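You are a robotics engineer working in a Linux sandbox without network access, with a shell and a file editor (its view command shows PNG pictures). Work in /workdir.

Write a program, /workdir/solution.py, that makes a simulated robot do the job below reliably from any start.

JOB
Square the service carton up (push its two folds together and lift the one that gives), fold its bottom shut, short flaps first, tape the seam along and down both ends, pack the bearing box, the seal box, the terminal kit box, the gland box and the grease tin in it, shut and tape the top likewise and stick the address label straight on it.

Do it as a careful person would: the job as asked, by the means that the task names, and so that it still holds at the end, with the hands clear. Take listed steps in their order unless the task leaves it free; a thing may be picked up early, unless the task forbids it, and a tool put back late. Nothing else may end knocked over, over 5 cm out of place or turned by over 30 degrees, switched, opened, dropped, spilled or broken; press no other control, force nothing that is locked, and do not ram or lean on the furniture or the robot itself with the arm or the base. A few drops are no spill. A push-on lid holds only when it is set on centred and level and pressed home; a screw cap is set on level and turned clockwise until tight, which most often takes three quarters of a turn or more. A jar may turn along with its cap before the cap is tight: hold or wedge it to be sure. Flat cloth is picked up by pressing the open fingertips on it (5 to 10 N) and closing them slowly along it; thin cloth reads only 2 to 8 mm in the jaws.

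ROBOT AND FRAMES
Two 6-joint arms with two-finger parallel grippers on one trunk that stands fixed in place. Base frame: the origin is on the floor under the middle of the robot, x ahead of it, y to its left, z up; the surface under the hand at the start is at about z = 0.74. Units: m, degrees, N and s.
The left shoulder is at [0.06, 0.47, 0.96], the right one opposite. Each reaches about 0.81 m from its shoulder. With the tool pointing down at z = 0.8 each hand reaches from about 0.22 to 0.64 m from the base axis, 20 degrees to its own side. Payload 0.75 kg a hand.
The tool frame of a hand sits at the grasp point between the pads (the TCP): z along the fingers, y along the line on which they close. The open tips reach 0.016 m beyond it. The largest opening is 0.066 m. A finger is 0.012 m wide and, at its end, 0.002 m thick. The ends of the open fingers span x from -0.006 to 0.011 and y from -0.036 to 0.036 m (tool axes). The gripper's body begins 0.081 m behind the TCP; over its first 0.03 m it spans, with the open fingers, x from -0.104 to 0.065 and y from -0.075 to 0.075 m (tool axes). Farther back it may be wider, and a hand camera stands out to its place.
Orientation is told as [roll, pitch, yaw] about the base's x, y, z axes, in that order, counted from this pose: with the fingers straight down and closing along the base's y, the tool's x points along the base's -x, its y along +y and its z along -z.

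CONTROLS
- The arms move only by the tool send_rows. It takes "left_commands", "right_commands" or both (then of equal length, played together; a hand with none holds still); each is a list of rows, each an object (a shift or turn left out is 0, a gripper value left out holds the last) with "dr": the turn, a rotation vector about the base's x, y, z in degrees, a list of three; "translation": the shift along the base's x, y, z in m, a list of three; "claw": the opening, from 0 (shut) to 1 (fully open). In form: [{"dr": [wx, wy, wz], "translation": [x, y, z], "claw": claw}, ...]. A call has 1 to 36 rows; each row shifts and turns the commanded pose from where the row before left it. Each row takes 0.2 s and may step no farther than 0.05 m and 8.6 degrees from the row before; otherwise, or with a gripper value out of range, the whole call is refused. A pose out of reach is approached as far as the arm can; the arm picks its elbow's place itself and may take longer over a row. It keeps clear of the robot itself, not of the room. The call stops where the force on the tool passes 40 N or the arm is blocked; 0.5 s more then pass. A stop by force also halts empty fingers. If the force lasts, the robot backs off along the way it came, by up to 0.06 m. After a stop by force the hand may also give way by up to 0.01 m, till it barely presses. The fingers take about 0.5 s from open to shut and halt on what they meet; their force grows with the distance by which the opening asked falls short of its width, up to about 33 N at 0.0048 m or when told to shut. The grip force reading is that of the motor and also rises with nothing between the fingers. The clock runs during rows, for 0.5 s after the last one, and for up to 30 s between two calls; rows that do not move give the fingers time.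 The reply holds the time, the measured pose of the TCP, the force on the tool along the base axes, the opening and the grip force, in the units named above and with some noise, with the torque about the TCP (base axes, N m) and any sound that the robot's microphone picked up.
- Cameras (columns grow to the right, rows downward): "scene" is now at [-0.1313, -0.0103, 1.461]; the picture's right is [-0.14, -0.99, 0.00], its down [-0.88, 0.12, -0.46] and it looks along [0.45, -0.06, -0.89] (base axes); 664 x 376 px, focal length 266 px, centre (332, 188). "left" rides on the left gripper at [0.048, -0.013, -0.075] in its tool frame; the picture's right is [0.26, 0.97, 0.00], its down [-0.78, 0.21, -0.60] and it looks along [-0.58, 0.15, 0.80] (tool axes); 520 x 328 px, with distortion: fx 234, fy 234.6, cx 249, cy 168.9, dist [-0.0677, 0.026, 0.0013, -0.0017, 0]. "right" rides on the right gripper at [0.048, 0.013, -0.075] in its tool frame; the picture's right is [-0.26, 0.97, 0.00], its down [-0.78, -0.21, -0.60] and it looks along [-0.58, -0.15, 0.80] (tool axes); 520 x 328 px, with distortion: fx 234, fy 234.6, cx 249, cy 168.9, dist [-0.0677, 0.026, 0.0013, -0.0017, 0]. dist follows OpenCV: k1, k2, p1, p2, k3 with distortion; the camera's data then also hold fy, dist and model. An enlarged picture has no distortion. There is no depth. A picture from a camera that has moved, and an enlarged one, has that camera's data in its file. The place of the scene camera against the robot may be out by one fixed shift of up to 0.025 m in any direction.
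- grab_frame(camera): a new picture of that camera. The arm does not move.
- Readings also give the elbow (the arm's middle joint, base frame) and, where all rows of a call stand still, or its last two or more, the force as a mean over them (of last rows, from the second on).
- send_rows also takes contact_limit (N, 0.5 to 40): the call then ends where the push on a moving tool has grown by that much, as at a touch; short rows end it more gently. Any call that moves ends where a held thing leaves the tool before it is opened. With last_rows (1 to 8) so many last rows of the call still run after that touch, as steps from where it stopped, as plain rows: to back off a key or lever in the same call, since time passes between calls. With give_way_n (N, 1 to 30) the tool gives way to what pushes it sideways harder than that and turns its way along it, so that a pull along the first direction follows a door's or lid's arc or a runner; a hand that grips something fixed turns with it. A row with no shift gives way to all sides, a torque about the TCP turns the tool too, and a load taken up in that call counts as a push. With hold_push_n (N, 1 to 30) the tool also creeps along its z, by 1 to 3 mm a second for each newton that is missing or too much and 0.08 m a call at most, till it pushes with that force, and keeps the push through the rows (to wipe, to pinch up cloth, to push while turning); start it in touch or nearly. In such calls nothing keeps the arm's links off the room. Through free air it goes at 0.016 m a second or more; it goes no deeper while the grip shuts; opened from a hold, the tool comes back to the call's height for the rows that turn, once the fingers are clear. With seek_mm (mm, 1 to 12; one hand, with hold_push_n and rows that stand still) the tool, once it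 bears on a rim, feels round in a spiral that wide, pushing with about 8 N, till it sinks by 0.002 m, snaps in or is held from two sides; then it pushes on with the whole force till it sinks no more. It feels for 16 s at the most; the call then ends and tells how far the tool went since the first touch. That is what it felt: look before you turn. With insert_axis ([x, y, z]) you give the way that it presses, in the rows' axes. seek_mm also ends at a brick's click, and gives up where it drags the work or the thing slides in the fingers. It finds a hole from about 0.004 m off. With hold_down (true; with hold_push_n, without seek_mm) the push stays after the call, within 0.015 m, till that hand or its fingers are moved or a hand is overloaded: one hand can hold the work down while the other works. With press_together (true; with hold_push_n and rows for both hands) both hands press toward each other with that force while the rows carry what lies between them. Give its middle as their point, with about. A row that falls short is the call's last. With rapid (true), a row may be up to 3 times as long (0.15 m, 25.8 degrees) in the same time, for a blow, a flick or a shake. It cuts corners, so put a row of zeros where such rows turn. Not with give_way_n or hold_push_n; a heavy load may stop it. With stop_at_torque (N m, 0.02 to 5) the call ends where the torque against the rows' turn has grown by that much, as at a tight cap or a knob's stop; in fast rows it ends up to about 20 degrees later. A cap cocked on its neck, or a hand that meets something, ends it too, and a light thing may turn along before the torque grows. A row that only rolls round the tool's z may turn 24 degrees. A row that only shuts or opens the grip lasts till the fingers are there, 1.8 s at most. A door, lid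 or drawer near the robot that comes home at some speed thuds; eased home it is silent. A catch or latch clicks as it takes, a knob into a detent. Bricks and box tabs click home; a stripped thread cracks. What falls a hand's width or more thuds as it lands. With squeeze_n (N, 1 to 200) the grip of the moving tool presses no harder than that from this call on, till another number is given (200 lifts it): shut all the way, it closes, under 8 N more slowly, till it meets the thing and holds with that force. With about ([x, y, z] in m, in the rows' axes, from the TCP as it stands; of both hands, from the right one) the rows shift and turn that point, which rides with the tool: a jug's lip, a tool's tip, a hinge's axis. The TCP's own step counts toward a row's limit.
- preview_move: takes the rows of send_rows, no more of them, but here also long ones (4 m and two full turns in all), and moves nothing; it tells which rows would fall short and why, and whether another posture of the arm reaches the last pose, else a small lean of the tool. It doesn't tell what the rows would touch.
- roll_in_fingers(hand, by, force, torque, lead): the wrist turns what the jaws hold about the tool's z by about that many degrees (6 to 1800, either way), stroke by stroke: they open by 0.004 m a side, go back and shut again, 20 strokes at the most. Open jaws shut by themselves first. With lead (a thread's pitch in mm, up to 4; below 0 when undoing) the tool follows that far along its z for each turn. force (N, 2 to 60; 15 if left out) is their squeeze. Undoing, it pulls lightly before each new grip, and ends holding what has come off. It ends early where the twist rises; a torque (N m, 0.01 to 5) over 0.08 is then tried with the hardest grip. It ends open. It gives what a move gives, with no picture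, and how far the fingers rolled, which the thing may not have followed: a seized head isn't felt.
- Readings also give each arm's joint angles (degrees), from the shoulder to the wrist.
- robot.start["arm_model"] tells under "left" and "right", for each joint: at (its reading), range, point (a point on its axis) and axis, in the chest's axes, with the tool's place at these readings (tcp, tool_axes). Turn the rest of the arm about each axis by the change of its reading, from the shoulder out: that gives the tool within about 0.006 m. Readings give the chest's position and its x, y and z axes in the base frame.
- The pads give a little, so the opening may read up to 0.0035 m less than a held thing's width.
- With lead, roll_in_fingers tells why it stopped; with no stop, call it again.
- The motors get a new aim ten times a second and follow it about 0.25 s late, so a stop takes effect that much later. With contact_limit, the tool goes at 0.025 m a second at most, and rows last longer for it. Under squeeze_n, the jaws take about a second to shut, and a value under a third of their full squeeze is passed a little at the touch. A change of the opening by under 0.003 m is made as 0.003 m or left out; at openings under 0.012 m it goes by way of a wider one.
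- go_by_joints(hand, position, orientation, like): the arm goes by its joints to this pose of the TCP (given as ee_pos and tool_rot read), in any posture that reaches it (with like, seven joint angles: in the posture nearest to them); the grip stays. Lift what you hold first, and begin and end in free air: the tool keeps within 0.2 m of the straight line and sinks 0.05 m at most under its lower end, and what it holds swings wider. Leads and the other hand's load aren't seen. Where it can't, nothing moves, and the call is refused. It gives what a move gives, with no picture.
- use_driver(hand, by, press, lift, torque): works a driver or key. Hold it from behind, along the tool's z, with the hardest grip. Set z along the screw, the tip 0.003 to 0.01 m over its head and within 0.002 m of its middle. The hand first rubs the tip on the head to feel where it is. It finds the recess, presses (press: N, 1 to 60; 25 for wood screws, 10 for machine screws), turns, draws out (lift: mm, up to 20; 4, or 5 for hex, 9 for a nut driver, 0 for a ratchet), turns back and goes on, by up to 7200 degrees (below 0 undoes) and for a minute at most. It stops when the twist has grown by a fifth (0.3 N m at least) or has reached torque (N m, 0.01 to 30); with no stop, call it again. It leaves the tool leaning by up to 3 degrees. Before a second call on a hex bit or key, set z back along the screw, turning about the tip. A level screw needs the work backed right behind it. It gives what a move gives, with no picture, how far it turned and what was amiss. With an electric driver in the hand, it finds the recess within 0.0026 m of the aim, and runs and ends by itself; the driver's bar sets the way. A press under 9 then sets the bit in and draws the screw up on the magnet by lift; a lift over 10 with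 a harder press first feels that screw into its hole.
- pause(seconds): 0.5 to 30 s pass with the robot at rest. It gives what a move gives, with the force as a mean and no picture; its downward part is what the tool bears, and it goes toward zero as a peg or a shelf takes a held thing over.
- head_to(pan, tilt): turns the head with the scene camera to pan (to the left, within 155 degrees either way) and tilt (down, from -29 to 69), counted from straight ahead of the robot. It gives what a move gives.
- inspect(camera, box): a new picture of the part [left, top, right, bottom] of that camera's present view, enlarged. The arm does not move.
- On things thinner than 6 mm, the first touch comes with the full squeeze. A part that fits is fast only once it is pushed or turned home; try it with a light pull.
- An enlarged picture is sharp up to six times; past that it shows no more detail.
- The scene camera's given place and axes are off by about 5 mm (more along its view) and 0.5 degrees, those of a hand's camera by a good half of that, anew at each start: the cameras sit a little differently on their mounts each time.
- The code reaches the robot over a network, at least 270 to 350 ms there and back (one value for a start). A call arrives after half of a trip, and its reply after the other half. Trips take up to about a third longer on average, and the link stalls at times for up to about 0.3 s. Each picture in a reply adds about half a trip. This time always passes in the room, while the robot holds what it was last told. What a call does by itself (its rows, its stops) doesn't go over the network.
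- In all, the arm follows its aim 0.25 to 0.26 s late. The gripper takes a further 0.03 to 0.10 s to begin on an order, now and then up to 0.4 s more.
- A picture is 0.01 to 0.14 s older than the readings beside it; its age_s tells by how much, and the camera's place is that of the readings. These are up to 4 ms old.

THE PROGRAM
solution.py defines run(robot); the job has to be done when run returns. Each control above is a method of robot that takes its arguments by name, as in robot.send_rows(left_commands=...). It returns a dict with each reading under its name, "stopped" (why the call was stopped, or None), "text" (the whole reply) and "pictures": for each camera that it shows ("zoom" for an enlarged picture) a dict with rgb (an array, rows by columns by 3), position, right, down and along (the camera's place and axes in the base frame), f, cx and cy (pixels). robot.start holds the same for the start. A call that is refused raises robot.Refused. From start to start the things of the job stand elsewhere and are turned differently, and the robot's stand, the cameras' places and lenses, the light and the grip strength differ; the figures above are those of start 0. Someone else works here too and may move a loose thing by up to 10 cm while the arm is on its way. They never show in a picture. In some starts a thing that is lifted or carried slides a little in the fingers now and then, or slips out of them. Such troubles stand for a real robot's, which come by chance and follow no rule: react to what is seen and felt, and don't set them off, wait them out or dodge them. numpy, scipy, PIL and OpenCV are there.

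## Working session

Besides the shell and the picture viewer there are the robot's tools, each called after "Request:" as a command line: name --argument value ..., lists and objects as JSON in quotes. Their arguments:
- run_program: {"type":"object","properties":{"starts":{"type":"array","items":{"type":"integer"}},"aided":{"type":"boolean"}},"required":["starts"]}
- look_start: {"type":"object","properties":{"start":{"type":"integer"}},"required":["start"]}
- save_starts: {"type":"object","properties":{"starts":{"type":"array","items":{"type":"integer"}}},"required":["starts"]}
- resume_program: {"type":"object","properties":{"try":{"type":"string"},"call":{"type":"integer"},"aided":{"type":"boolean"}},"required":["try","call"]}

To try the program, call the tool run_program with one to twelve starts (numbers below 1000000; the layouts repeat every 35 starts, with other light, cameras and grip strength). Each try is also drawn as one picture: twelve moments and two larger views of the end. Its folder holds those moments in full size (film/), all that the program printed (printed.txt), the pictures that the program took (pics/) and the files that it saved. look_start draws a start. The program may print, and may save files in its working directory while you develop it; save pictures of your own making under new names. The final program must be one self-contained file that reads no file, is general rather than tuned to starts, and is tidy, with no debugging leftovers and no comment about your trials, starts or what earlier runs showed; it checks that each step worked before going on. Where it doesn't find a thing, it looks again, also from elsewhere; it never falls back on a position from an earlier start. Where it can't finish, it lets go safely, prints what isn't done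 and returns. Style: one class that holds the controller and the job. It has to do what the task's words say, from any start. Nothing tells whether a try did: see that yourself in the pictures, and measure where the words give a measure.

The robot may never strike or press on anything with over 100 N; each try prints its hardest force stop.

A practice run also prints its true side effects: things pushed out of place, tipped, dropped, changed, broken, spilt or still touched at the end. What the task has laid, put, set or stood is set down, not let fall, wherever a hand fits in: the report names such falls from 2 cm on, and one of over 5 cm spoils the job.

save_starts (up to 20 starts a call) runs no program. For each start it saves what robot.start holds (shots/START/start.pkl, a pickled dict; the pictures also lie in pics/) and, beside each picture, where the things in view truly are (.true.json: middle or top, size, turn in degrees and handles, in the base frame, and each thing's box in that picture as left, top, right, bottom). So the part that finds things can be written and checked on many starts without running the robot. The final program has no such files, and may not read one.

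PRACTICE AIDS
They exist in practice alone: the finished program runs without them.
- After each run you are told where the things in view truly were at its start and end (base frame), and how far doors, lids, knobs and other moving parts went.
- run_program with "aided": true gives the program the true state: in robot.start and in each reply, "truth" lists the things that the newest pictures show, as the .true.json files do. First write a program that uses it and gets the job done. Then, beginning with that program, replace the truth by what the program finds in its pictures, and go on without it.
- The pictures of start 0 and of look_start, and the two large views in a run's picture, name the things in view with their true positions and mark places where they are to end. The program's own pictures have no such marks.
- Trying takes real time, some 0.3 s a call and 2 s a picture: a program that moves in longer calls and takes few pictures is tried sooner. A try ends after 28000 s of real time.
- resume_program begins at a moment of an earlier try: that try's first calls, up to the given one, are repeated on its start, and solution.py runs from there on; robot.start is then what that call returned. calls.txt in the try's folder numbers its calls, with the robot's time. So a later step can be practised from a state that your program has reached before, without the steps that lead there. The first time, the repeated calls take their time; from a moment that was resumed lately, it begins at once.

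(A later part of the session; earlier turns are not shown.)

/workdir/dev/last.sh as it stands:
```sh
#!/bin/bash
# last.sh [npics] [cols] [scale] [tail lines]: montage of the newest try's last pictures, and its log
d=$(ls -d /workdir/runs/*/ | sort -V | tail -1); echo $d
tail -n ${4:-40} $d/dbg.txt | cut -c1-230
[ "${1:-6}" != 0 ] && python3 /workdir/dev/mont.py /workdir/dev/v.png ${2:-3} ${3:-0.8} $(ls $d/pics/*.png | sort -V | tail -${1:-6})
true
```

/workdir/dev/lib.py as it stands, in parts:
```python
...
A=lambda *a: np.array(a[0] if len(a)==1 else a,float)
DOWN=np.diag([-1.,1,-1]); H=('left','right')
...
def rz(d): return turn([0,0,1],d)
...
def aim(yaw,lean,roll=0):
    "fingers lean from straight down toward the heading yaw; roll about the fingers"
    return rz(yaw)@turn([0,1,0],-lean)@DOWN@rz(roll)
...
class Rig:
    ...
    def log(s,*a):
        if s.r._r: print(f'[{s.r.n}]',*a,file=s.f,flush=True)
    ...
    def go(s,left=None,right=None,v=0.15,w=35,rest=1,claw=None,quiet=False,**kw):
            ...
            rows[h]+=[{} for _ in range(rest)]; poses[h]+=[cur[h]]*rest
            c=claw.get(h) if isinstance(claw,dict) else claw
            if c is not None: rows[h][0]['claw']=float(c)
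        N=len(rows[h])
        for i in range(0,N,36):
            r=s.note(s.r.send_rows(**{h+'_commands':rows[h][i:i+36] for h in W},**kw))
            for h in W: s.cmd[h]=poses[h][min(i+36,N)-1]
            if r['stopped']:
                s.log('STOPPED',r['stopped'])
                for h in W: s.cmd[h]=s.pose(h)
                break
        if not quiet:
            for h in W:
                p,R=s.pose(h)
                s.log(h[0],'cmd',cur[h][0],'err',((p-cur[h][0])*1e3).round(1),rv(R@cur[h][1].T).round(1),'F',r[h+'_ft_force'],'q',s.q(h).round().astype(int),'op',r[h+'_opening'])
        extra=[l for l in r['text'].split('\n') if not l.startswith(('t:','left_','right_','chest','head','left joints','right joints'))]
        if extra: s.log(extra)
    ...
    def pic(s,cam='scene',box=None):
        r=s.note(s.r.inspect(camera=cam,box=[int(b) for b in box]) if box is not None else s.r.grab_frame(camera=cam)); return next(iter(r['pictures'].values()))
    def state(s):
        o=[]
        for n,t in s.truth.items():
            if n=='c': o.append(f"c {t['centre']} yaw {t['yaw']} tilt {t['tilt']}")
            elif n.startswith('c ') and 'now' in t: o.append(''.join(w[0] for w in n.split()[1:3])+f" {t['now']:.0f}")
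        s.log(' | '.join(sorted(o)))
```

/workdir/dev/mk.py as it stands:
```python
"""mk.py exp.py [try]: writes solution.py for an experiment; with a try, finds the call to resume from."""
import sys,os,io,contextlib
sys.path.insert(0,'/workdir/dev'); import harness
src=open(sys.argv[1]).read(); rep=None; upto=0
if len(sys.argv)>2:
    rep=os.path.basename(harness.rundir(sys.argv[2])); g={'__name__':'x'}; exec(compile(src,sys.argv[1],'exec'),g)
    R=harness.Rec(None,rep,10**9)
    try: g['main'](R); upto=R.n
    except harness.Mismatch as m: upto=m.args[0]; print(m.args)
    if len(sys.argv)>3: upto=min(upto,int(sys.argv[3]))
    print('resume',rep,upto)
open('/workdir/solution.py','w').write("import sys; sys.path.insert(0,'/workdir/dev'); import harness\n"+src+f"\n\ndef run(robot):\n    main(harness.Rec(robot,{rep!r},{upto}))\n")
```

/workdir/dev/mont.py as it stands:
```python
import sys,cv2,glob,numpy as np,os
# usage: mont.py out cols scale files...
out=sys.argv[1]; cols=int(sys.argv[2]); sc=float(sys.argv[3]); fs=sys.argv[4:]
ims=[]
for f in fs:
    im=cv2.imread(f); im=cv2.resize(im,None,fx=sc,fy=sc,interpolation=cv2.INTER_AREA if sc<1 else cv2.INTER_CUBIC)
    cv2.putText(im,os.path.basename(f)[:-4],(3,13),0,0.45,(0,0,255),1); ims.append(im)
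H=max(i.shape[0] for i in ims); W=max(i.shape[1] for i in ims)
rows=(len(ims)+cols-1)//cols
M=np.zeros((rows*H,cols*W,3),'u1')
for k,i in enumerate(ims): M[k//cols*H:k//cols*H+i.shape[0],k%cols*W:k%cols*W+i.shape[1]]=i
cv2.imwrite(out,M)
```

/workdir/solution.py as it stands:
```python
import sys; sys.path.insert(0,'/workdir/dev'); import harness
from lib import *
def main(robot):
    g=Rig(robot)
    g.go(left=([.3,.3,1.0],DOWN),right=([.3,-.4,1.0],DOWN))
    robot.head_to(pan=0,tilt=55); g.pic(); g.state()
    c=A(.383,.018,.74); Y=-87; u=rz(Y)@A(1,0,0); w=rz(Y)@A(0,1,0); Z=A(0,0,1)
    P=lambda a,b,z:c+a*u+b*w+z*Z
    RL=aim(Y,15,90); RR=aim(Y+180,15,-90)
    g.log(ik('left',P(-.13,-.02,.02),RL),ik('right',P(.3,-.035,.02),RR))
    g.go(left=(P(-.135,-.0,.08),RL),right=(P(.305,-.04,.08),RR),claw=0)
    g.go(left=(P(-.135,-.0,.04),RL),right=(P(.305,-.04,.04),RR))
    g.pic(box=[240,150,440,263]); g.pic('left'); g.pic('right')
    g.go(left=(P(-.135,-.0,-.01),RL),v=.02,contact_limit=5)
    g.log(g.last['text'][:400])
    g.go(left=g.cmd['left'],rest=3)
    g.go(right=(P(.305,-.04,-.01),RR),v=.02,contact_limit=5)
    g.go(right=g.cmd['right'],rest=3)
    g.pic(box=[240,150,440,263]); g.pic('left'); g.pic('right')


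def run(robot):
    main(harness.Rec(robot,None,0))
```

View /workdir/dev/v.png

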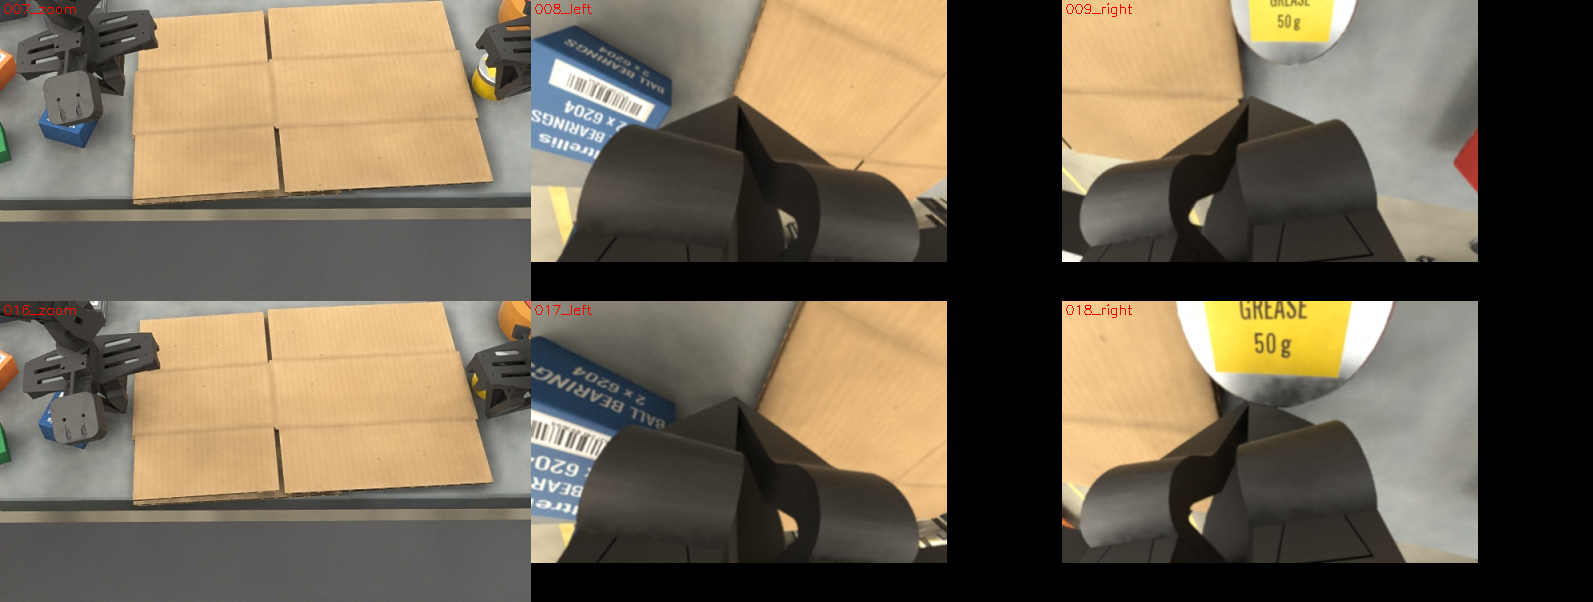

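```bash
cd /workdir; cat > dev/e2.py <<'EOF'
from lib import *
def main(robot):
    g=Rig(robot)
    robot.head_to(pan=0,tilt=55); g.pic(); g.state()
    c=A(.383,.018,.74); Y=-87; u=rz(Y)@A(1,0,0); w=rz(Y)@A(0,1,0); Z=A(0,0,1)
    P=lambda a,b,z:c+a*u+b*w+z*Z
    RL=aim(Y,15,-90); RR=aim(Y+180,15,90)
    T=lambda p,R:(p-R[:,2]*.016,R)
    g.go(left=T(P(-.13,-.0,.08),RL),right=T(P(.300,-.04,.08),RR),claw=0)
    g.go(left=T(P(-.13,-.0,.02),RL),right=T(P(.300,-.04,.02),RR))
    g.go(left=T(P(-.13,-.0,-.02),RL),v=.02,contact_limit=4)
    g.go(right=T(P(.300,-.04,-.02),RR),v=.02,contact_limit=4)
    B=[200,110,464,259]
    g.pic(box=B)
    g.go(left=(g.cmd['left'][0]+u*.008,RL),right=(g.cmd['right'][0]-u*.012+Z*.001,RR),v=.02)
    g.pic(box=B); g.state()
    arc=lambda a,r:P(.12+r*np.cos(np.radians(a)),-.04,.002+r*np.sin(np.radians(a)))
    for angs,r in (((3,6,10,15),.163),((25,35,45),.155),((60,75,90),.15)):
        g.go(right=[T(arc(a,r),aim(Y+180,15+a*.5,90)) for a in angs],v=.05)
        g.pic(box=B); g.state()
    g.go(right=(g.cmd['right'][0]+u*.06,None),v=.05); g.pic(box=B); g.state()
    g.go(right=(g.cmd['right'][0]+u*.06,None),v=.05); g.pic(box=B); g.state()
EOF
python3 dev/mk.py dev/e2.py
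```

```text
(no output)
```

Request:
run_program --starts '[0]' --aided true

```text
start 0: the program ran to its end; ended at 29 s after 19 calls; force stops 0; side effects: sp carton is still touched; picture: runs/008_start0/film.png
truly, at the start (base frame, m): bearing box middle [0.347, 0.21, 0.757], turned 73.0 degrees; service carton inside top [0.339, 0.016, 0.828], turned -87.0 degrees; seal box middle [0.31, 0.312, 0.752], turned -159.0 degrees; terminal kit box middle [0.528, 0.229, 0.758], turned 2.0 degrees; gland box middle [0.412, 0.328, 0.756], turned 60.0 degrees; grease tin middle [0.404, -0.306, 0.758], turned -88.0 degrees; address label middle [0.528, 0.359, 0.815], turned -75.0 degrees; service carton front bottom flap middle [0.289, 0.013, 0.742], turned to 0.0 degrees (shut 90.0, open 0.0); service carton left bottom flap middle [0.291, 0.049, 0.749], turned to 0.0 degrees (shut 90.0, open 0.0); service carton back bottom flap middle [0.298, -0.156, 0.752], turned to 0.0 degrees (shut 90.0, open 0.0); service carton left wall middle [0.381, 0.053, 0.749], turned to 2.0 degrees (shut 90.0, open 0.0); service carton back wall middle [0.392, -0.151, 0.752], turned to 178.0 degrees (shut 90.0, open 0.0); label feeder middle [0.554, 0.365, 0.777], turned -75.0 degrees; service carton front top flap middle [0.477, 0.023, 0.742], turned to 0.0 degrees (shut 90.0, open 0.0); service carton left top flap middle [0.471, 0.058, 0.749], turned to 0.0 degrees (shut 90.0, open 0.0); service carton back top flap middle [0.485, -0.147, 0.752], turned to 0.0 degrees (shut 90.0, open 0.0)
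truly, at the end (base frame, m): bearing box middle [0.347, 0.21, 0.757], turned 73.0 degrees; service carton inside top [0.339, 0.014, 0.828], turned -87.0 degrees; seal box middle [0.31, 0.312, 0.752], turned -159.0 degrees; terminal kit box middle [0.528, 0.229, 0.758], turned 2.0 degrees; gland box middle [0.412, 0.328, 0.756], turned 60.0 degrees; grease tin middle [0.331, -0.333, 0.758], turned -88.0 degrees; address label middle [0.528, 0.359, 0.815], turned -75.0 degrees; service carton left wall middle [0.381, 0.052, 0.749], turned to 2.0 degrees (shut 90.0, open 0.0); service carton left bottom flap middle [0.291, 0.047, 0.749], turned to 0.0 degrees (shut 90.0, open 0.0); service carton left top flap middle [0.471, 0.056, 0.749], turned to 0.0 degrees (shut 90.0, open 0.0); service carton front bottom flap middle [0.289, 0.012, 0.742], turned to 0.0 degrees (shut 90.0, open 0.0); service carton right wall middle [0.394, -0.188, 0.745], turned to 2.0 degrees (shut 90.0, open 0.0); service carton front top flap middle [0.477, 0.021, 0.742], turned to 0.0 degrees (shut 90.0, open 0.0); service carton right bottom flap middle [0.304, -0.193, 0.745], turned to -0.0 degrees (shut 90.0, open 0.0); service carton back wall middle [0.392, -0.153, 0.752], turned to 178.0 degrees (shut 90.0, open 0.0); service carton back bottom flap middle [0.298, -0.158, 0.752], turned to 0.0 degrees (shut 90.0, open 0.0)
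truly, parts that move: service carton front bottom flap turns from 90 (shut) to 0 (open) degrees: 0 at the start, 0 to 0 on the way, 0 at the end; service carton left bottom flap turns from 90 (shut) to 0 (open) degrees: 0 at the start, 0 to 0 on the way, 0 at the end; service carton back bottom flap turns from 90 (shut) to 0 (open) degrees: 0 at the start, 0 to 0 on the way, 0 at the end; service carton left wall turns from 90 (shut) to 0 (open) degrees: 2 at the start, 2 to 2 on the way, 2 at the end; service carton back wall turns from 90 (shut) to 0 (open) degrees: 178 at the start, 178 to 178 on the way, 178 at the end; service carton front top flap turns from 90 (shut) to 0 (open) degrees: 0 at the start, 0 to 0 on the way, 0 at the end; service carton left top flap turns from 90 (shut) to 0 (open) degrees: 0 at the start, 0 to 0 on the way, 0 at the end; service carton back top flap turns from 90 (shut) to 0 (open) degrees: 0 at the start, 0 to 0 on the way, 0 at the end
```

```bash
cd /workdir; dev/last.sh 6 3 0.8
```

```text
/workdir/runs/008_start0/
[2] bb 0 | bt 0 | bw 178 | fb 0 | ft 0 | lb 0 | lt 0 | lw 2
[3] l cmd [0.376  0.152  0.8355] err [-3.   2.9  3.1] [ 0.4 -0.3  0.3] F [-1.1, 1.4, 2.7] q [ 41  22 105  15  43  34] op 0.0
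[3] r cmd [ 0.359  -0.2878  0.8355] err [-3.  -1.1  6.2] [ 0.7 -0.2 -0.3] F [2.2, 0.1, 3.7] q [ 23  10 125  22  42   4] op 0.0
[4] l cmd [0.376  0.152  0.7755] err [-2.5  1.8  5. ] [-0.1 -0.4 -0. ] F [1.0, -1.8, 4.2] q [ 40  30 107  19  34  28] op 0.0
[4] r cmd [ 0.359  -0.2878  0.7755] err [-1.8  0.1  7.4] [ 1.  -0.3 -0.1] F [1.7, -0.1, 3.8] q [ 23  20 126  29  32  -5] op 0.0
[5] STOPPED stopped in row 7 (left hand): the force on the tool changed by as much as was asked; the commanded pose now lies on the row's line, as far along as the tool got
[5] l cmd [0.376  0.152  0.7355] err [-3.5  2.6 24. ] [0.1 0.  0.5] F [-0.4, 0.0, 1.4] q [ 40  33 107  20  32  27] op 0.0
[5] ["stopped in row 7 (left hand): the force on the tool changed by as much as was asked; the commanded pose now lies on the row's line, as far along as the tool got"]
[6] STOPPED stopped in row 3 (right hand): the force on the tool changed by as much as was asked; the commanded pose now lies on the row's line, as far along as the tool got
[6] r cmd [ 0.359  -0.2878  0.7355] err [-1.6  0.  43.8] [ 1.  -0.3 -0.2] F [2.3, 1.3, -4.9] q [ 23  20 126  30  31  -5] op 0.0
[6] ["stopped in row 3 (right hand): the force on the tool changed by as much as was asked; the commanded pose now lies on the row's line, as far along as the tool got"]
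[8] l cmd [0.3729 0.1466 0.7595] err [-0.8  2.1  1.4] [ 0.  -0.1  0.2] F [-7.1, 6.2, 3.2] q [ 41  33 106  20  32  28] op 0.0
[8] r cmd [ 0.3568 -0.2758  0.7803] err [-1.7 -2.3  2.2] [-0.   0.4 -0.1] F [-4.2, -2.6, -1.8] q [ 25  20 125  27  32   0] op 0.0
[9] bb 0 | bt 0 | bw 178 | fb 0 | ft 0 | lb 0 | lt 0 | lw 2
[10] r cmd [ 0.3579 -0.2673  0.799 ] err [-0.3  1.4 -0.9] [-0.4  0.4  0.3] F [7.0, 3.5, -5.7] q [ 23  19 125  38  35 -12] op 0.0
[11] bb 0 | bt 0 | bw 178 | fb 0 | ft 0 | lb 0 | lt 0 | lw 2
[12] r cmd [ 0.3556 -0.2231  0.8643] err [-2.8 -2.5 -3.6] [-1.   1.1 -0.1] F [-0.5, 0.3, -7.0] q [ 23  12 125  54  44 -20] op 0.0
[13] bb 0 | bt 0 | bw 178 | fb 0 | ft 0 | lb 0 | lt 0 | lw 2
[14] r cmd [ 0.3501 -0.1178  0.9   ] err [ 0.7 -2.   1. ] [-0.6  0.1 -0.8] F [-4.8, -2.4, 3.1] q [ 31  18 121  88  49 -40] op 0.0
[15] bb 0 | bt 0 | bw 178 | fb 0 | ft 0 | lb 0 | lt 0 | lw 2
[16] r cmd [ 0.3532 -0.1777  0.9   ] err [ 2.2  1.  -2.8] [-0.4  0.8 -0.5] F [8.3, 4.2, -6.7] q [ 22  16 125  83  56 -43] op 0.0
[17] bb 0 | bt 0 | bw 178 | fb 0 | ft 0 | lb 0 | lt 0 | lw 2
[18] r cmd [ 0.3563 -0.2376  0.9   ] err [ 3.   1.  -0.8] [-0.2  0.9 -0.6] F [7.8, 3.5, -5.5] q [ 11  14 128  76  62 -46] op 0.0
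[19] bb 0 | bt 0 | bw 178 | fb 0 | ft 0 | lb 0 | lt 0 | lw 2
```

View /workdir/dev/v.png

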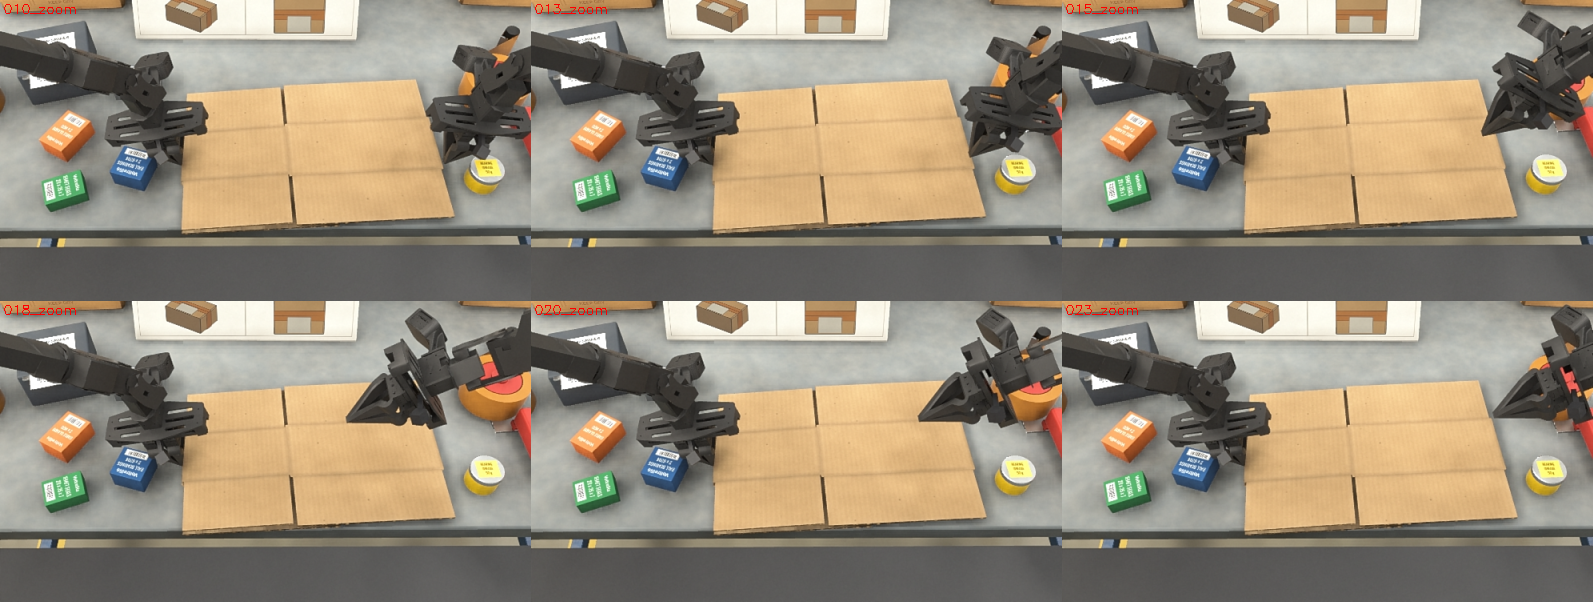

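```bash
cd /workdir; cat > dev/e2.py <<'EOF'
from lib import *
def main(robot):
    g=Rig(robot)
    robot.head_to(pan=0,tilt=55); g.pic(); g.state()
    c=A(.383,.018,.74); Y=-87; u=rz(Y)@A(1,0,0); w=rz(Y)@A(0,1,0); Z=A(0,0,1)
    P=lambda a,b,z:c+a*u+b*w+z*Z
    RL=aim(Y,15,-90); RR=aim(Y+180,15,90)
    T=lambda p,R:(p-R[:,2]*.016,R)
    g.go(left=T(P(-.13,-.0,.08),RL),right=T(P(.300,-.0,.08),RR),claw=0)
    g.go(left=T(P(-.13,-.0,.02),RL),right=T(P(.300,-.0,.02),RR))
    for z in (.01,.005,0,-.005,-.01,-.015,-.02,-.01,-.005):
        g.go(left=T(P(-.13,-.0,z),RL),right=T(P(.300,-.0,z),RR),v=.02,rest=2)
    B=[200,110,464,259]
    g.pic(box=B)
    g.go(left=(g.cmd['left'][0]+u*.012,RL),right=(g.cmd['right'][0]-u*.015+Z*.001,RR),v=.02)
    g.pic(box=B); g.state()
    arc=lambda a,r:P(.12+r*np.cos(np.radians(a)),-.0,-.002+r*np.sin(np.radians(a)))
    for angs,r in (((3,6,10,15),.160),((25,35,45),.155),((60,75,90),.15)):
        g.go(right=[T(arc(a,r),aim(Y+180,15+a*.5,90)) for a in angs],v=.05)
        g.pic(box=B); g.state()
    g.go(right=(g.cmd['right'][0]+u*.06,None),v=.05); g.pic(box=B); g.state()
    g.go(right=(g.cmd['right'][0]+u*.06,None),v=.05); g.pic(box=B); g.state()
EOF
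sed -i "s/extra=\[l for l in r\['text'\].split('\\\\n') if not l.startswith((/extra=[l for l in r['text'].split('\\\\n') if not l.startswith(('stopped',/" dev/lib.py; python3 dev/mk.py dev/e2.py
```

```text
(no output)
```

Request:
run_program --starts '[0]' --aided true

```text
start 0: the program ran to its end; ended at 42 s after 26 calls; force stops 3, the hardest at 48 N; side effects: sp carton is still touched; picture: runs/009_start0/film.png
truly, at the start (base frame, m): bearing box middle [0.347, 0.21, 0.757], turned 73.0 degrees; service carton inside top [0.339, 0.016, 0.828], turned -87.0 degrees; seal box middle [0.31, 0.312, 0.752], turned -159.0 degrees; terminal kit box middle [0.528, 0.229, 0.758], turned 2.0 degrees; gland box middle [0.412, 0.328, 0.756], turned 60.0 degrees; grease tin middle [0.404, -0.306, 0.758], turned -88.0 degrees; address label middle [0.528, 0.359, 0.815], turned -75.0 degrees; service carton front bottom flap middle [0.289, 0.013, 0.742], turned to 0.0 degrees (shut 90.0, open 0.0); service carton left bottom flap middle [0.291, 0.049, 0.749], turned to 0.0 degrees (shut 90.0, open 0.0); service carton back bottom flap middle [0.298, -0.156, 0.752], turned to 0.0 degrees (shut 90.0, open 0.0); service carton left wall middle [0.381, 0.053, 0.749], turned to 2.0 degrees (shut 90.0, open 0.0); service carton back wall middle [0.392, -0.151, 0.752], turned to 178.0 degrees (shut 90.0, open 0.0); label feeder middle [0.554, 0.365, 0.777], turned -75.0 degrees; service carton front top flap middle [0.477, 0.023, 0.742], turned to 0.0 degrees (shut 90.0, open 0.0); service carton left top flap middle [0.471, 0.058, 0.749], turned to 0.0 degrees (shut 90.0, open 0.0); service carton back top flap middle [0.485, -0.147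, 0.752], turned to 0.0 degrees (shut 90.0, open 0.0)
truly, at the end (base frame, m): bearing box middle [0.347, 0.21, 0.757], turned 73.0 degrees; service carton inside top [0.34, 0.009, 0.828], turned -87.0 degrees; seal box middle [0.31, 0.312, 0.752], turned -159.0 degrees; terminal kit box middle [0.528, 0.229, 0.758], turned 2.0 degrees; gland box middle [0.412, 0.328, 0.756], turned 60.0 degrees; grease tin middle [0.409, -0.324, 0.758], turned -91.0 degrees; address label middle [0.528, 0.359, 0.815], turned -75.0 degrees; service carton left wall middle [0.382, 0.047, 0.749], turned to 2.0 degrees (shut 90.0, open 0.0); service carton left bottom flap middle [0.292, 0.042, 0.749], turned to 0.0 degrees (shut 90.0, open 0.0); service carton left top flap middle [0.472, 0.053, 0.749], turned to 0.0 degrees (shut 90.0, open 0.0); service carton right wall middle [0.397, -0.193, 0.745], turned to 2.0 degrees (shut 90.0, open 0.0); service carton back wall middle [0.395, -0.157, 0.752], turned to 178.0 degrees (shut 90.0, open 0.0); service carton front bottom flap middle [0.291, 0.006, 0.742], turned to -0.0 degrees (shut 90.0, open 0.0); service carton front top flap middle [0.478, 0.018, 0.742], turned to -0.0 degrees (shut 90.0, open 0.0); service carton back bottom flap middle [0.301, -0.163, 0.752], turned to 0.0 degrees (shut 90.0, open 0.0); service carton back top flap middle [0.488, -0.152, 0.752], turned to 0.0 degrees (shut 90.0, open 0.0)
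truly, parts that move: service carton front bottom flap turns from 90 (shut) to 0 (open) degrees: 0 at the start, 0 to 0 on the way, -0 at the end; service carton left bottom flap turns from 90 (shut) to 0 (open) degrees: 0 at the start, 0 to 0 on the way, 0 at the end; service carton back bottom flap turns from 90 (shut) to 0 (open) degrees: 0 at the start, 0 to 0 on the way, 0 at the end; service carton left wall turns from 90 (shut) to 0 (open) degrees: 2 at the start, 2 to 2 on the way, 2 at the end; service carton back wall turns from 90 (shut) to 0 (open) degrees: 178 at the start, 178 to 178 on the way, 178 at the end; service carton front top flap turns from 90 (shut) to 0 (open) degrees: 0 at the start, 0 to 0 on the way, -0 at the end; service carton left top flap turns from 90 (shut) to 0 (open) degrees: 0 at the start, 0 to 0 on the way, 0 at the end; service carton back top flap turns from 90 (shut) to 0 (open) degrees: 0 at the start, 0 to 0 on the way, 0 at the end
```

```bash
cd /workdir; dev/last.sh 6 3 0.8
```

```text
/workdir/runs/009_start0/
[7] r cmd [ 0.3989 -0.2857  0.7555] err [ 1.9 10.6 22.5] [ 2.2 -2.   0.7] F [-8.4, 0.6, 29.3] q [ 22  25 117  29  34  -6] op 0.0
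[8] l cmd [0.376  0.152  0.7505] err [-3.1  2.   8.5] [ 0.  -0.3  0. ] F [-9.9, 10.5, 19.7] q [ 41  33 107  21  32  27] op 0.0
[8] r cmd [ 0.3989 -0.2857  0.7505] err [ 2.9 12.9 26.1] [ 2.5 -2.5  1. ] F [-9.2, 0.0, 34.8] q [ 22  25 117  30  33  -7] op 0.0
[9] STOPPED stopped in row 3 (right hand): the force on the tool passed its limit at 48 N (the readings are from after the stop); the commanded pose is now the measured one
[9] l cmd [0.376  0.152  0.7455] err [-3.5  2.2 13.8] [ 0.1 -0.2  0. ] F [-1.5, 2.4, 5.6] q [ 41  33 107  21  32  27] op 0.0
[9] r cmd [ 0.3989 -0.2857  0.7455] err [ 0.1 12.1 19.6] [ 1.8 -2.   0.8] F [2.4, 1.5, 1.0] q [ 22  27 118  30  32  -7] op 0.0
[9] ['stops so far: 1, the hardest at 48 N']
[10] STOPPED stopped in row 7 (left hand): the force on the tool passed its limit at 41 N (the readings are from after the stop); the commanded pose is now the measured one
[10] l cmd [0.376  0.152  0.7405] err [-1.1 -1.3 20.2] [-0.7 -0.8 -0.3] F [1.3, -2.0, -0.1] q [ 41  33 107  21  31  26] op 0.0
[10] r cmd [ 0.3989 -0.2857  0.7405] err [ 4.7  6.4 25. ] [ 1.8 -1.8  0.4] F [2.8, -0.8, 1.8] q [ 21  27 117  30  32  -7] op 0.0001
[10] ['stops so far: 2, the hardest at 48 N']
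[11] STOPPED stopped in row 7 (right hand): the force on the tool passed its limit at 40 N (the readings are from after the stop); the commanded pose is now the measured one
[11] l cmd [0.376  0.152  0.7355] err [-0.8 -1.7 24.4] [-1.  -0.8 -0.5] F [-1.0, 1.2, 4.7] q [ 40  33 107  22  31  25] op 0.0001
[11] r cmd [ 0.3989 -0.2857  0.7355] err [ 5.5  7.5 29.5] [ 1.8 -2.   0.6] F [1.3, 0.8, 2.6] q [ 22  27 117  30  32  -7] op 0.0
[11] ['stops so far: 3, the hardest at 48 N']
[12] l cmd [0.376  0.152  0.7455] err [ 1.  -3.2 14. ] [-1.4 -0.8 -0.3] F [-15.5, 14.3, 28.6] q [ 40  33 106  23  31  24] op 0.0006
[12] r cmd [ 0.3989 -0.2857  0.7455] err [ 6.   7.2 19.2] [ 1.5 -1.9 -0.1] F [-13.6, -4.7, 31.7] q [ 22  27 117  29  32  -6] op 0.0
[12] ['stops so far: 3, the hardest at 48 N']
[13] l cmd [0.376  0.152  0.7505] err [ 0.9 -3.   9.1] [-1.3 -0.7 -0.3] F [-9.3, 8.8, 19.0] q [ 40  33 106  23  31  24] op 0.0003
[13] r cmd [ 0.3989 -0.2857  0.7505] err [ 5.9  7.1 14.2] [ 1.4 -1.8 -0.3] F [-7.5, -0.5, 24.1] q [ 22  27 117  29  32  -5] op 0.0
[13] ['stops so far: 3, the hardest at 48 N']
[15] l cmd [0.3766 0.14   0.7505] err [1.3 6.3 9.1] [-0.5 -0.   0.1] F [-14.3, 17.2, 23.9] q [ 41  34 105  21  32  27] op 0.001
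[15] r cmd [ 0.3981 -0.2707  0.7515] err [ 6.9 -7.7 13.3] [ 0.7 -1.4 -0.8] F [-13.5, -10.6, 27.8] q [ 22  28 116  27  33  -3] op 0.0001
[15] ['stops so far: 3, the hardest at 48 N']
[16] bb 0 | bt 0 | bw 178 | c [0.384, 0.012, 0.746] yaw -86.0 tilt 2 | fb -0 | ft -0 | lb 0 | lt 0 | lw 2
[17] r cmd [ 0.3977 -0.2623  0.7942] err [ 0.3 -0.4 -6.2] [-0.6  0.5  0. ] F [6.5, 3.4, -6.4] q [ 21  25 116  36  38 -10] op 0.0
[17] ['stops so far: 3, the hardest at 48 N']
[18] bb 0 | bt 0 | bw 178 | c [0.384, 0.012, 0.746] yaw -87.0 tilt 2 | fb -0 | ft -0 | lb 0 | lt 0 | lw 2
[19] r cmd [ 0.3955 -0.221   0.8603] err [-1.5 -3.1 -9.1] [-0.9  1.3 -0.6] F [-1.1, -0.3, -5.3] q [ 20  19 116  52  47 -19] op 0.0
[19] ['stops so far: 3, the hardest at 48 N']
[20] bb 0 | bt 0 | bw 178 | c [0.384, 0.012, 0.742] yaw -87.0 tilt 0 | fb -0 | ft -0 | lb 0 | lt 0 | lw 2
[21] r cmd [ 0.39   -0.1157  0.896 ] err [ 0.3 -4.  -2.4] [-1.   0.6 -1. ] F [-7.1, -3.7, 3.1] q [ 28  23 113  83  51 -36] op 0.0
[21] ['stops so far: 3, the hardest at 48 N']
[22] bb 0 | bt 0 | bw 178 | c [0.384, 0.012, 0.742] yaw -87.0 tilt 0 | fb -0 | ft -0 | lb 0 | lt 0 | lw 2
[23] r cmd [ 0.3931 -0.1756  0.896 ] err [ 2.9  0.4 -6.5] [-0.7  1.2 -0.8] F [8.9, 4.3, -5.7] q [ 20  22 117  80  57 -39] op 0.0
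[23] ['stops so far: 3, the hardest at 48 N']
[24] bb 0 | bt 0 | bw 178 | c [0.384, 0.012, 0.742] yaw -87.0 tilt 0 | fb -0 | ft -0 | lb 0 | lt 0 | lw 2
[25] r cmd [ 0.3963 -0.2355  0.896 ] err [ 2.6  1.3 -5.2] [-0.4  1.1 -0.8] F [9.8, 2.1, -6.4] q [ 10  20 120  74  63 -43] op 0.0
[25] ['stops so far: 3, the hardest at 48 N']
[26] bb 0 | bt 0 | bw 178 | c [0.384, 0.012, 0.742] yaw -87.0 tilt 0 | fb -0 | ft -0 | lb 0 | lt 0 | lw 2
```

View /workdir/dev/v.png

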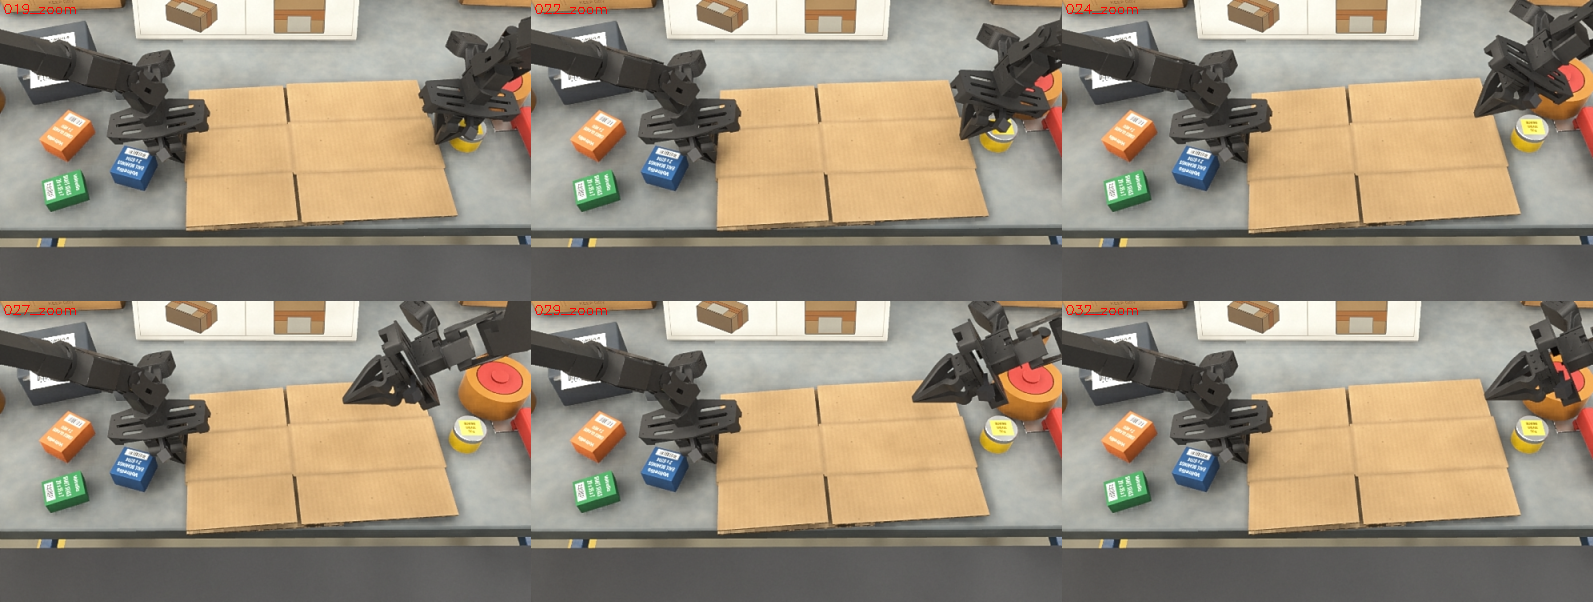

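```bash
cd /workdir
python3 - <<'EOF'
s=open('/workdir/dev/lib.py').read()
s=s.replace("('stopped',","('stopped','stops so far',")
s=s.replace("s.log('STOPPED',r['stopped'])","s.log('STOPPED',r['stopped'][:90])")
s+='''
Z=A(0,0,1)
def tip(p,R): return (A(p)-R[:,2]*.016,R)
def cframe(g):
    t=g.truth['c inside']; Y=t['yaw']; u=rz(Y)@A(1,0,0); w=rz(Y)@A(0,1,0)
    c=A(t['top'])+w*.0445; c[2]=.74
    return c,Y,u,w
'''
open('/workdir/dev/lib.py','w').write(s)
EOF
cat > dev/e2.py <<'EOF'
from lib import *
def main(robot):
    g=Rig(robot)
    g.go(left=([.3,.3,1.0],DOWN),right=([.3,-.4,1.0],DOWN),quiet=True)
    robot.head_to(pan=0,tilt=55); g.pic(); g.state()
    c,Y,u,w=cframe(g); g.log(c,Y)
    P=lambda a,b,z:c+a*u+b*w+z*Z
    RL=aim(Y,15,-90); RR=aim(Y+180,20,90)
    T=tip
    g.go(left=T(P(-.132,-.0,.08),RL),right=T(P(.305,-.0,.08),RR),claw=0,quiet=True)
    for z in (.02,.005,0,-.003):
        g.go(left=T(P(-.132,-.0,z),RL),right=T(P(.305,-.0,z),RR),v=.05,rest=2)
    B=[200,100,464,249]
    g.pic(box=B)
    g.go(left=(g.cmd['left'][0]+u*.010,RL),right=(g.cmd['right'][0]-u*.025+Z*.001,RR),v=.02)
    g.pic(box=B); g.state()
    arc=lambda a,r:P(.12+r*np.cos(np.radians(a)),-.0,-.002+r*np.sin(np.radians(a)))
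    for angs,r in (((3,6,10,15),.158),((25,35,45),.155),((60,75,90),.15)):
        g.go(right=[T(arc(a,r),aim(Y+180,20+a*.5,90)) for a in angs],v=.05)
        g.pic(box=B); g.state()
    g.go(right=(g.cmd['right'][0]+u*.06,None),v=.05); g.pic(box=B); g.state()
    g.go(right=(g.cmd['right'][0]+u*.06,None),v=.05); g.pic(box=B); g.state()
EOF
python3 dev/mk.py dev/e2.py
```

```text
(no output)
```

Request:
run_program --starts '[21]' --aided true

```text
start 21: the program ran to its end; ended at 36 s after 21 calls; force stops 0; side effects: sp carton is still touched; picture: runs/010_start21/film.png
truly, at the start (base frame, m): service carton middle [0.44, 0.035, 0.742], turned -90.0 degrees; bearing box middle [0.418, 0.226, 0.757], turned -71.0 degrees; service carton inside top [0.395, 0.035, 0.828], turned -90.0 degrees; seal box middle [0.474, 0.336, 0.752], turned 170.0 degrees; terminal kit box middle [0.316, 0.41, 0.758], turned 76.0 degrees; gland box middle [0.322, 0.205, 0.756], turned 61.0 degrees; grease tin middle [0.32, -0.32, 0.758], turned -90.0 degrees; address label middle [0.59, 0.28, 0.815], turned -90.0 degrees; service carton front bottom flap middle [0.346, 0.035, 0.742], turned to 0.0 degrees (shut 90.0, open 0.0); service carton left bottom flap middle [0.35, 0.07, 0.749], turned to 0.0 degrees (shut 90.0, open 0.0); service carton back bottom flap middle [0.346, -0.135, 0.752], turned to 0.0 degrees (shut 90.0, open 0.0); service carton left wall middle [0.44, 0.07, 0.749], turned to 2.0 degrees (shut 90.0, open 0.0); service carton back wall middle [0.44, -0.135, 0.752], turned to 178.0 degrees (shut 90.0, open 0.0); label feeder middle [0.616, 0.28, 0.777], turned -90.0 degrees; service carton left top flap middle [0.53,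 0.07, 0.749], turned to 0.0 degrees (shut 90.0, open 0.0); service carton front top flap middle [0.534, 0.035, 0.742], turned to 0.0 degrees (shut 90.0, open 0.0)
truly, at the end (base frame, m): service carton middle [0.441, 0.046, 0.742], turned -90.0 degrees; bearing box middle [0.418, 0.226, 0.757], turned -71.0 degrees; service carton inside top [0.396, 0.046, 0.828], turned -90.0 degrees; seal box middle [0.474, 0.336, 0.752], turned 170.0 degrees; terminal kit box middle [0.316, 0.41, 0.758], turned 76.0 degrees; gland box middle [0.322, 0.205, 0.756], turned 61.0 degrees; grease tin middle [0.32, -0.32, 0.758], turned -90.0 degrees; address label middle [0.59, 0.28, 0.815], turned -90.0 degrees; service carton left wall middle [0.441, 0.081, 0.749], turned to 2.0 degrees (shut 90.0, open 0.0); service carton left bottom flap middle [0.351, 0.081, 0.749], turned to 0.0 degrees (shut 90.0, open 0.0); service carton left top flap middle [0.531, 0.08, 0.749], turned to 0.0 degrees (shut 90.0, open 0.0); service carton right wall middle [0.44, -0.16, 0.745], turned to 2.0 degrees (shut 90.0, open 0.0); service carton front bottom flap middle [0.347, 0.046, 0.742], turned to 0.0 degrees (shut 90.0, open 0.0); service carton front top flap middle [0.535, 0.045, 0.742], turned to 0.0 degrees (shut 90.0, open 0.0); service carton back wall middle [0.44, -0.124, 0.752], turned to 178.0 degrees (shut 90.0, open 0.0); service carton right bottom flap middle [0.35, -0.159, 0.745], turned to -0.0 degrees (shut 90.0, open 0.0)
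truly, parts that move: service carton front bottom flap turns from 90 (shut) to 0 (open) degrees: 0 at the start, 0 to 0 on the way, 0 at the end; service carton left bottom flap turns from 90 (shut) to 0 (open) degrees: 0 at the start, 0 to 0 on the way, 0 at the end; service carton back bottom flap turns from 90 (shut) to 0 (open) degrees: 0 at the start, 0 to 0 on the way, 0 at the end; service carton left wall turns from 90 (shut) to 0 (open) degrees: 2 at the start, 2 to 2 on the way, 2 at the end; service carton back wall turns from 90 (shut) to 0 (open) degrees: 178 at the start, 178 to 178 on the way, 178 at the end; service carton left top flap turns from 90 (shut) to 0 (open) degrees: 0 at the start, 0 to 0 on the way, 0 at the end; service carton front top flap turns from 90 (shut) to 0 (open) degrees: 0 at the start, 0 to 0 on the way, 0 at the end; service carton back top flap turns from 90 (shut) to 0 (open) degrees: 0 at the start, 0 to 0 on the way, 0 at the end
```

```bash
cd /workdir; dev/last.sh 6 3 0.8
```

```text
/workdir/runs/010_start21/
[3] bb 0 | bw 178 | c [0.44, 0.035, 0.742] yaw -90.0 tilt 0 | fb 0 | ft 0 | lb 0 | lt 0 | lw 2
[3] [0.4395 0.035  0.74  ] -90.0
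[5] l cmd [0.4395 0.1711 0.7755] err [-1.6  1.   4.2] [-0.2 -0.3  0.2] F [1.1, -1.0, 3.6] q [33 36 95 19 42 20] op 0.0
[5] r cmd [ 0.4395 -0.2755  0.775 ] err [-2.3 -1.5  8.7] [ 1.   0.2 -0.4] F [1.1, 0.2, 3.1] q [ 18  29 109  32  40  -6] op 0.0
[6] l cmd [0.4395 0.1711 0.7605] err [-2.1  1.6  3.3] [-0.1 -0.3  0.2] F [1.3, -1.2, 3.7] q [33 38 96 20 40 19] op 0.0
[6] r cmd [ 0.4395 -0.2755  0.76  ] err [-3.2 -1.9  8. ] [ 1.   0.3 -0.3] F [-0.1, 0.5, 4.0] q [ 18  31 110  34  38  -8] op 0.0
[7] l cmd [0.4395 0.1711 0.7555] err [-2.3  1.7  3.8] [-0.2 -0.3  0.3] F [0.8, -0.1, 4.2] q [33 38 96 20 39 18] op 0.0
[7] r cmd [ 0.4395 -0.2755  0.755 ] err [-3.3 -1.8  8.8] [ 0.9  0.3 -0.3] F [-0.2, -0.6, 4.6] q [ 18  32 110  34  37  -9] op 0.0
[8] l cmd [0.4395 0.1711 0.7525] err [-2.4  1.8  3.9] [-0.2 -0.3  0.3] F [1.5, -0.7, 3.9] q [33 38 96 20 39 18] op 0.0
[8] r cmd [ 0.4395 -0.2755  0.752 ] err [-3.4 -1.8  8.9] [ 0.9  0.3 -0.3] F [0.4, -0.7, 3.5] q [ 18  32 110  34  37 -10] op 0.0
[10] l cmd [0.4395 0.1611 0.7525] err [-1.3  8.   2. ] [ 0.  -0.1  0.8] F [-8.2, 8.1, 5.4] q [33 39 95 20 39 20] op 0.0
[10] r cmd [ 0.4395 -0.2505  0.753 ] err [-4.7 -5.   5.6] [ 0.9  0.7 -0.5] F [-6.2, -3.1, 4.7] q [ 21  33 108  34  37  -6] op 0.0
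[11] bb 0 | bt 0 | bw 178 | c [0.44, 0.042, 0.742] yaw -90.0 tilt 0 | fb 0 | ft 0 | lb 0 | lt 0 | lw 2 | rb -0
[12] r cmd [ 0.4395 -0.245   0.7931] err [-5.3 -2.1 -3.1] [ 0.2  0.7 -0. ] F [8.6, 3.8, -6.9] q [ 19  30 109  43  41 -14] op 0.0
[13] bb 0 | bt 0 | bw 178 | c [0.441, 0.046, 0.742] yaw -90.0 tilt 0 | fb 0 | ft 0 | lb 0 | lt 0 | lw 2 | rb -0
[14] r cmd [ 0.4395 -0.2054  0.8594] err [-6.1 -4.1 -4.9] [ 0.2  1.5 -0.5] F [1.6, 0.0, -4.7] q [ 18  25 109  59  49 -22] op 0.0
[15] bb 0 | bt 0 | bw 178 | c [0.441, 0.046, 0.742] yaw -90.0 tilt 0 | fb 0 | ft 0 | lb 0 | lt 0 | lw 2 | rb -0
[16] r cmd [ 0.4395 -0.0995  0.8948] err [-4.8 -3.9  2.6] [ 0.3  0.6 -0.9] F [-6.5, -2.8, 2.8] q [ 26  30 104  89  54 -37] op 0.0
[17] bb 0 | bt 0 | bw 178 | c [0.441, 0.046, 0.742] yaw -90.0 tilt 0 | fb 0 | ft 0 | lb 0 | lt 0 | lw 2 | rb -0
[18] r cmd [ 0.4395 -0.1595  0.8948] err [-2.5 -1.1 -2.3] [ 0.4  1.5 -0.9] F [8.3, 4.0, -5.4] q [ 19  28 109  86  60 -40] op 0.0
[19] bb 0 | bt 0 | bw 178 | c [0.441, 0.046, 0.742] yaw -90.0 tilt 0 | fb 0 | ft 0 | lb 0 | lt 0 | lw 2 | rb -0
[20] r cmd [ 0.4395 -0.2195  0.8948] err [-3.5 -0.9 -3.3] [ 0.6  1.5 -1. ] F [8.3, 2.3, -5.7] q [ 10  26 113  81  65 -44] op 0.0
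[21] bb 0 | bt 0 | bw 178 | c [0.441, 0.046, 0.742] yaw -90.0 tilt 0 | fb 0 | ft 0 | lb 0 | lt 0 | lw 2 | rb -0
```

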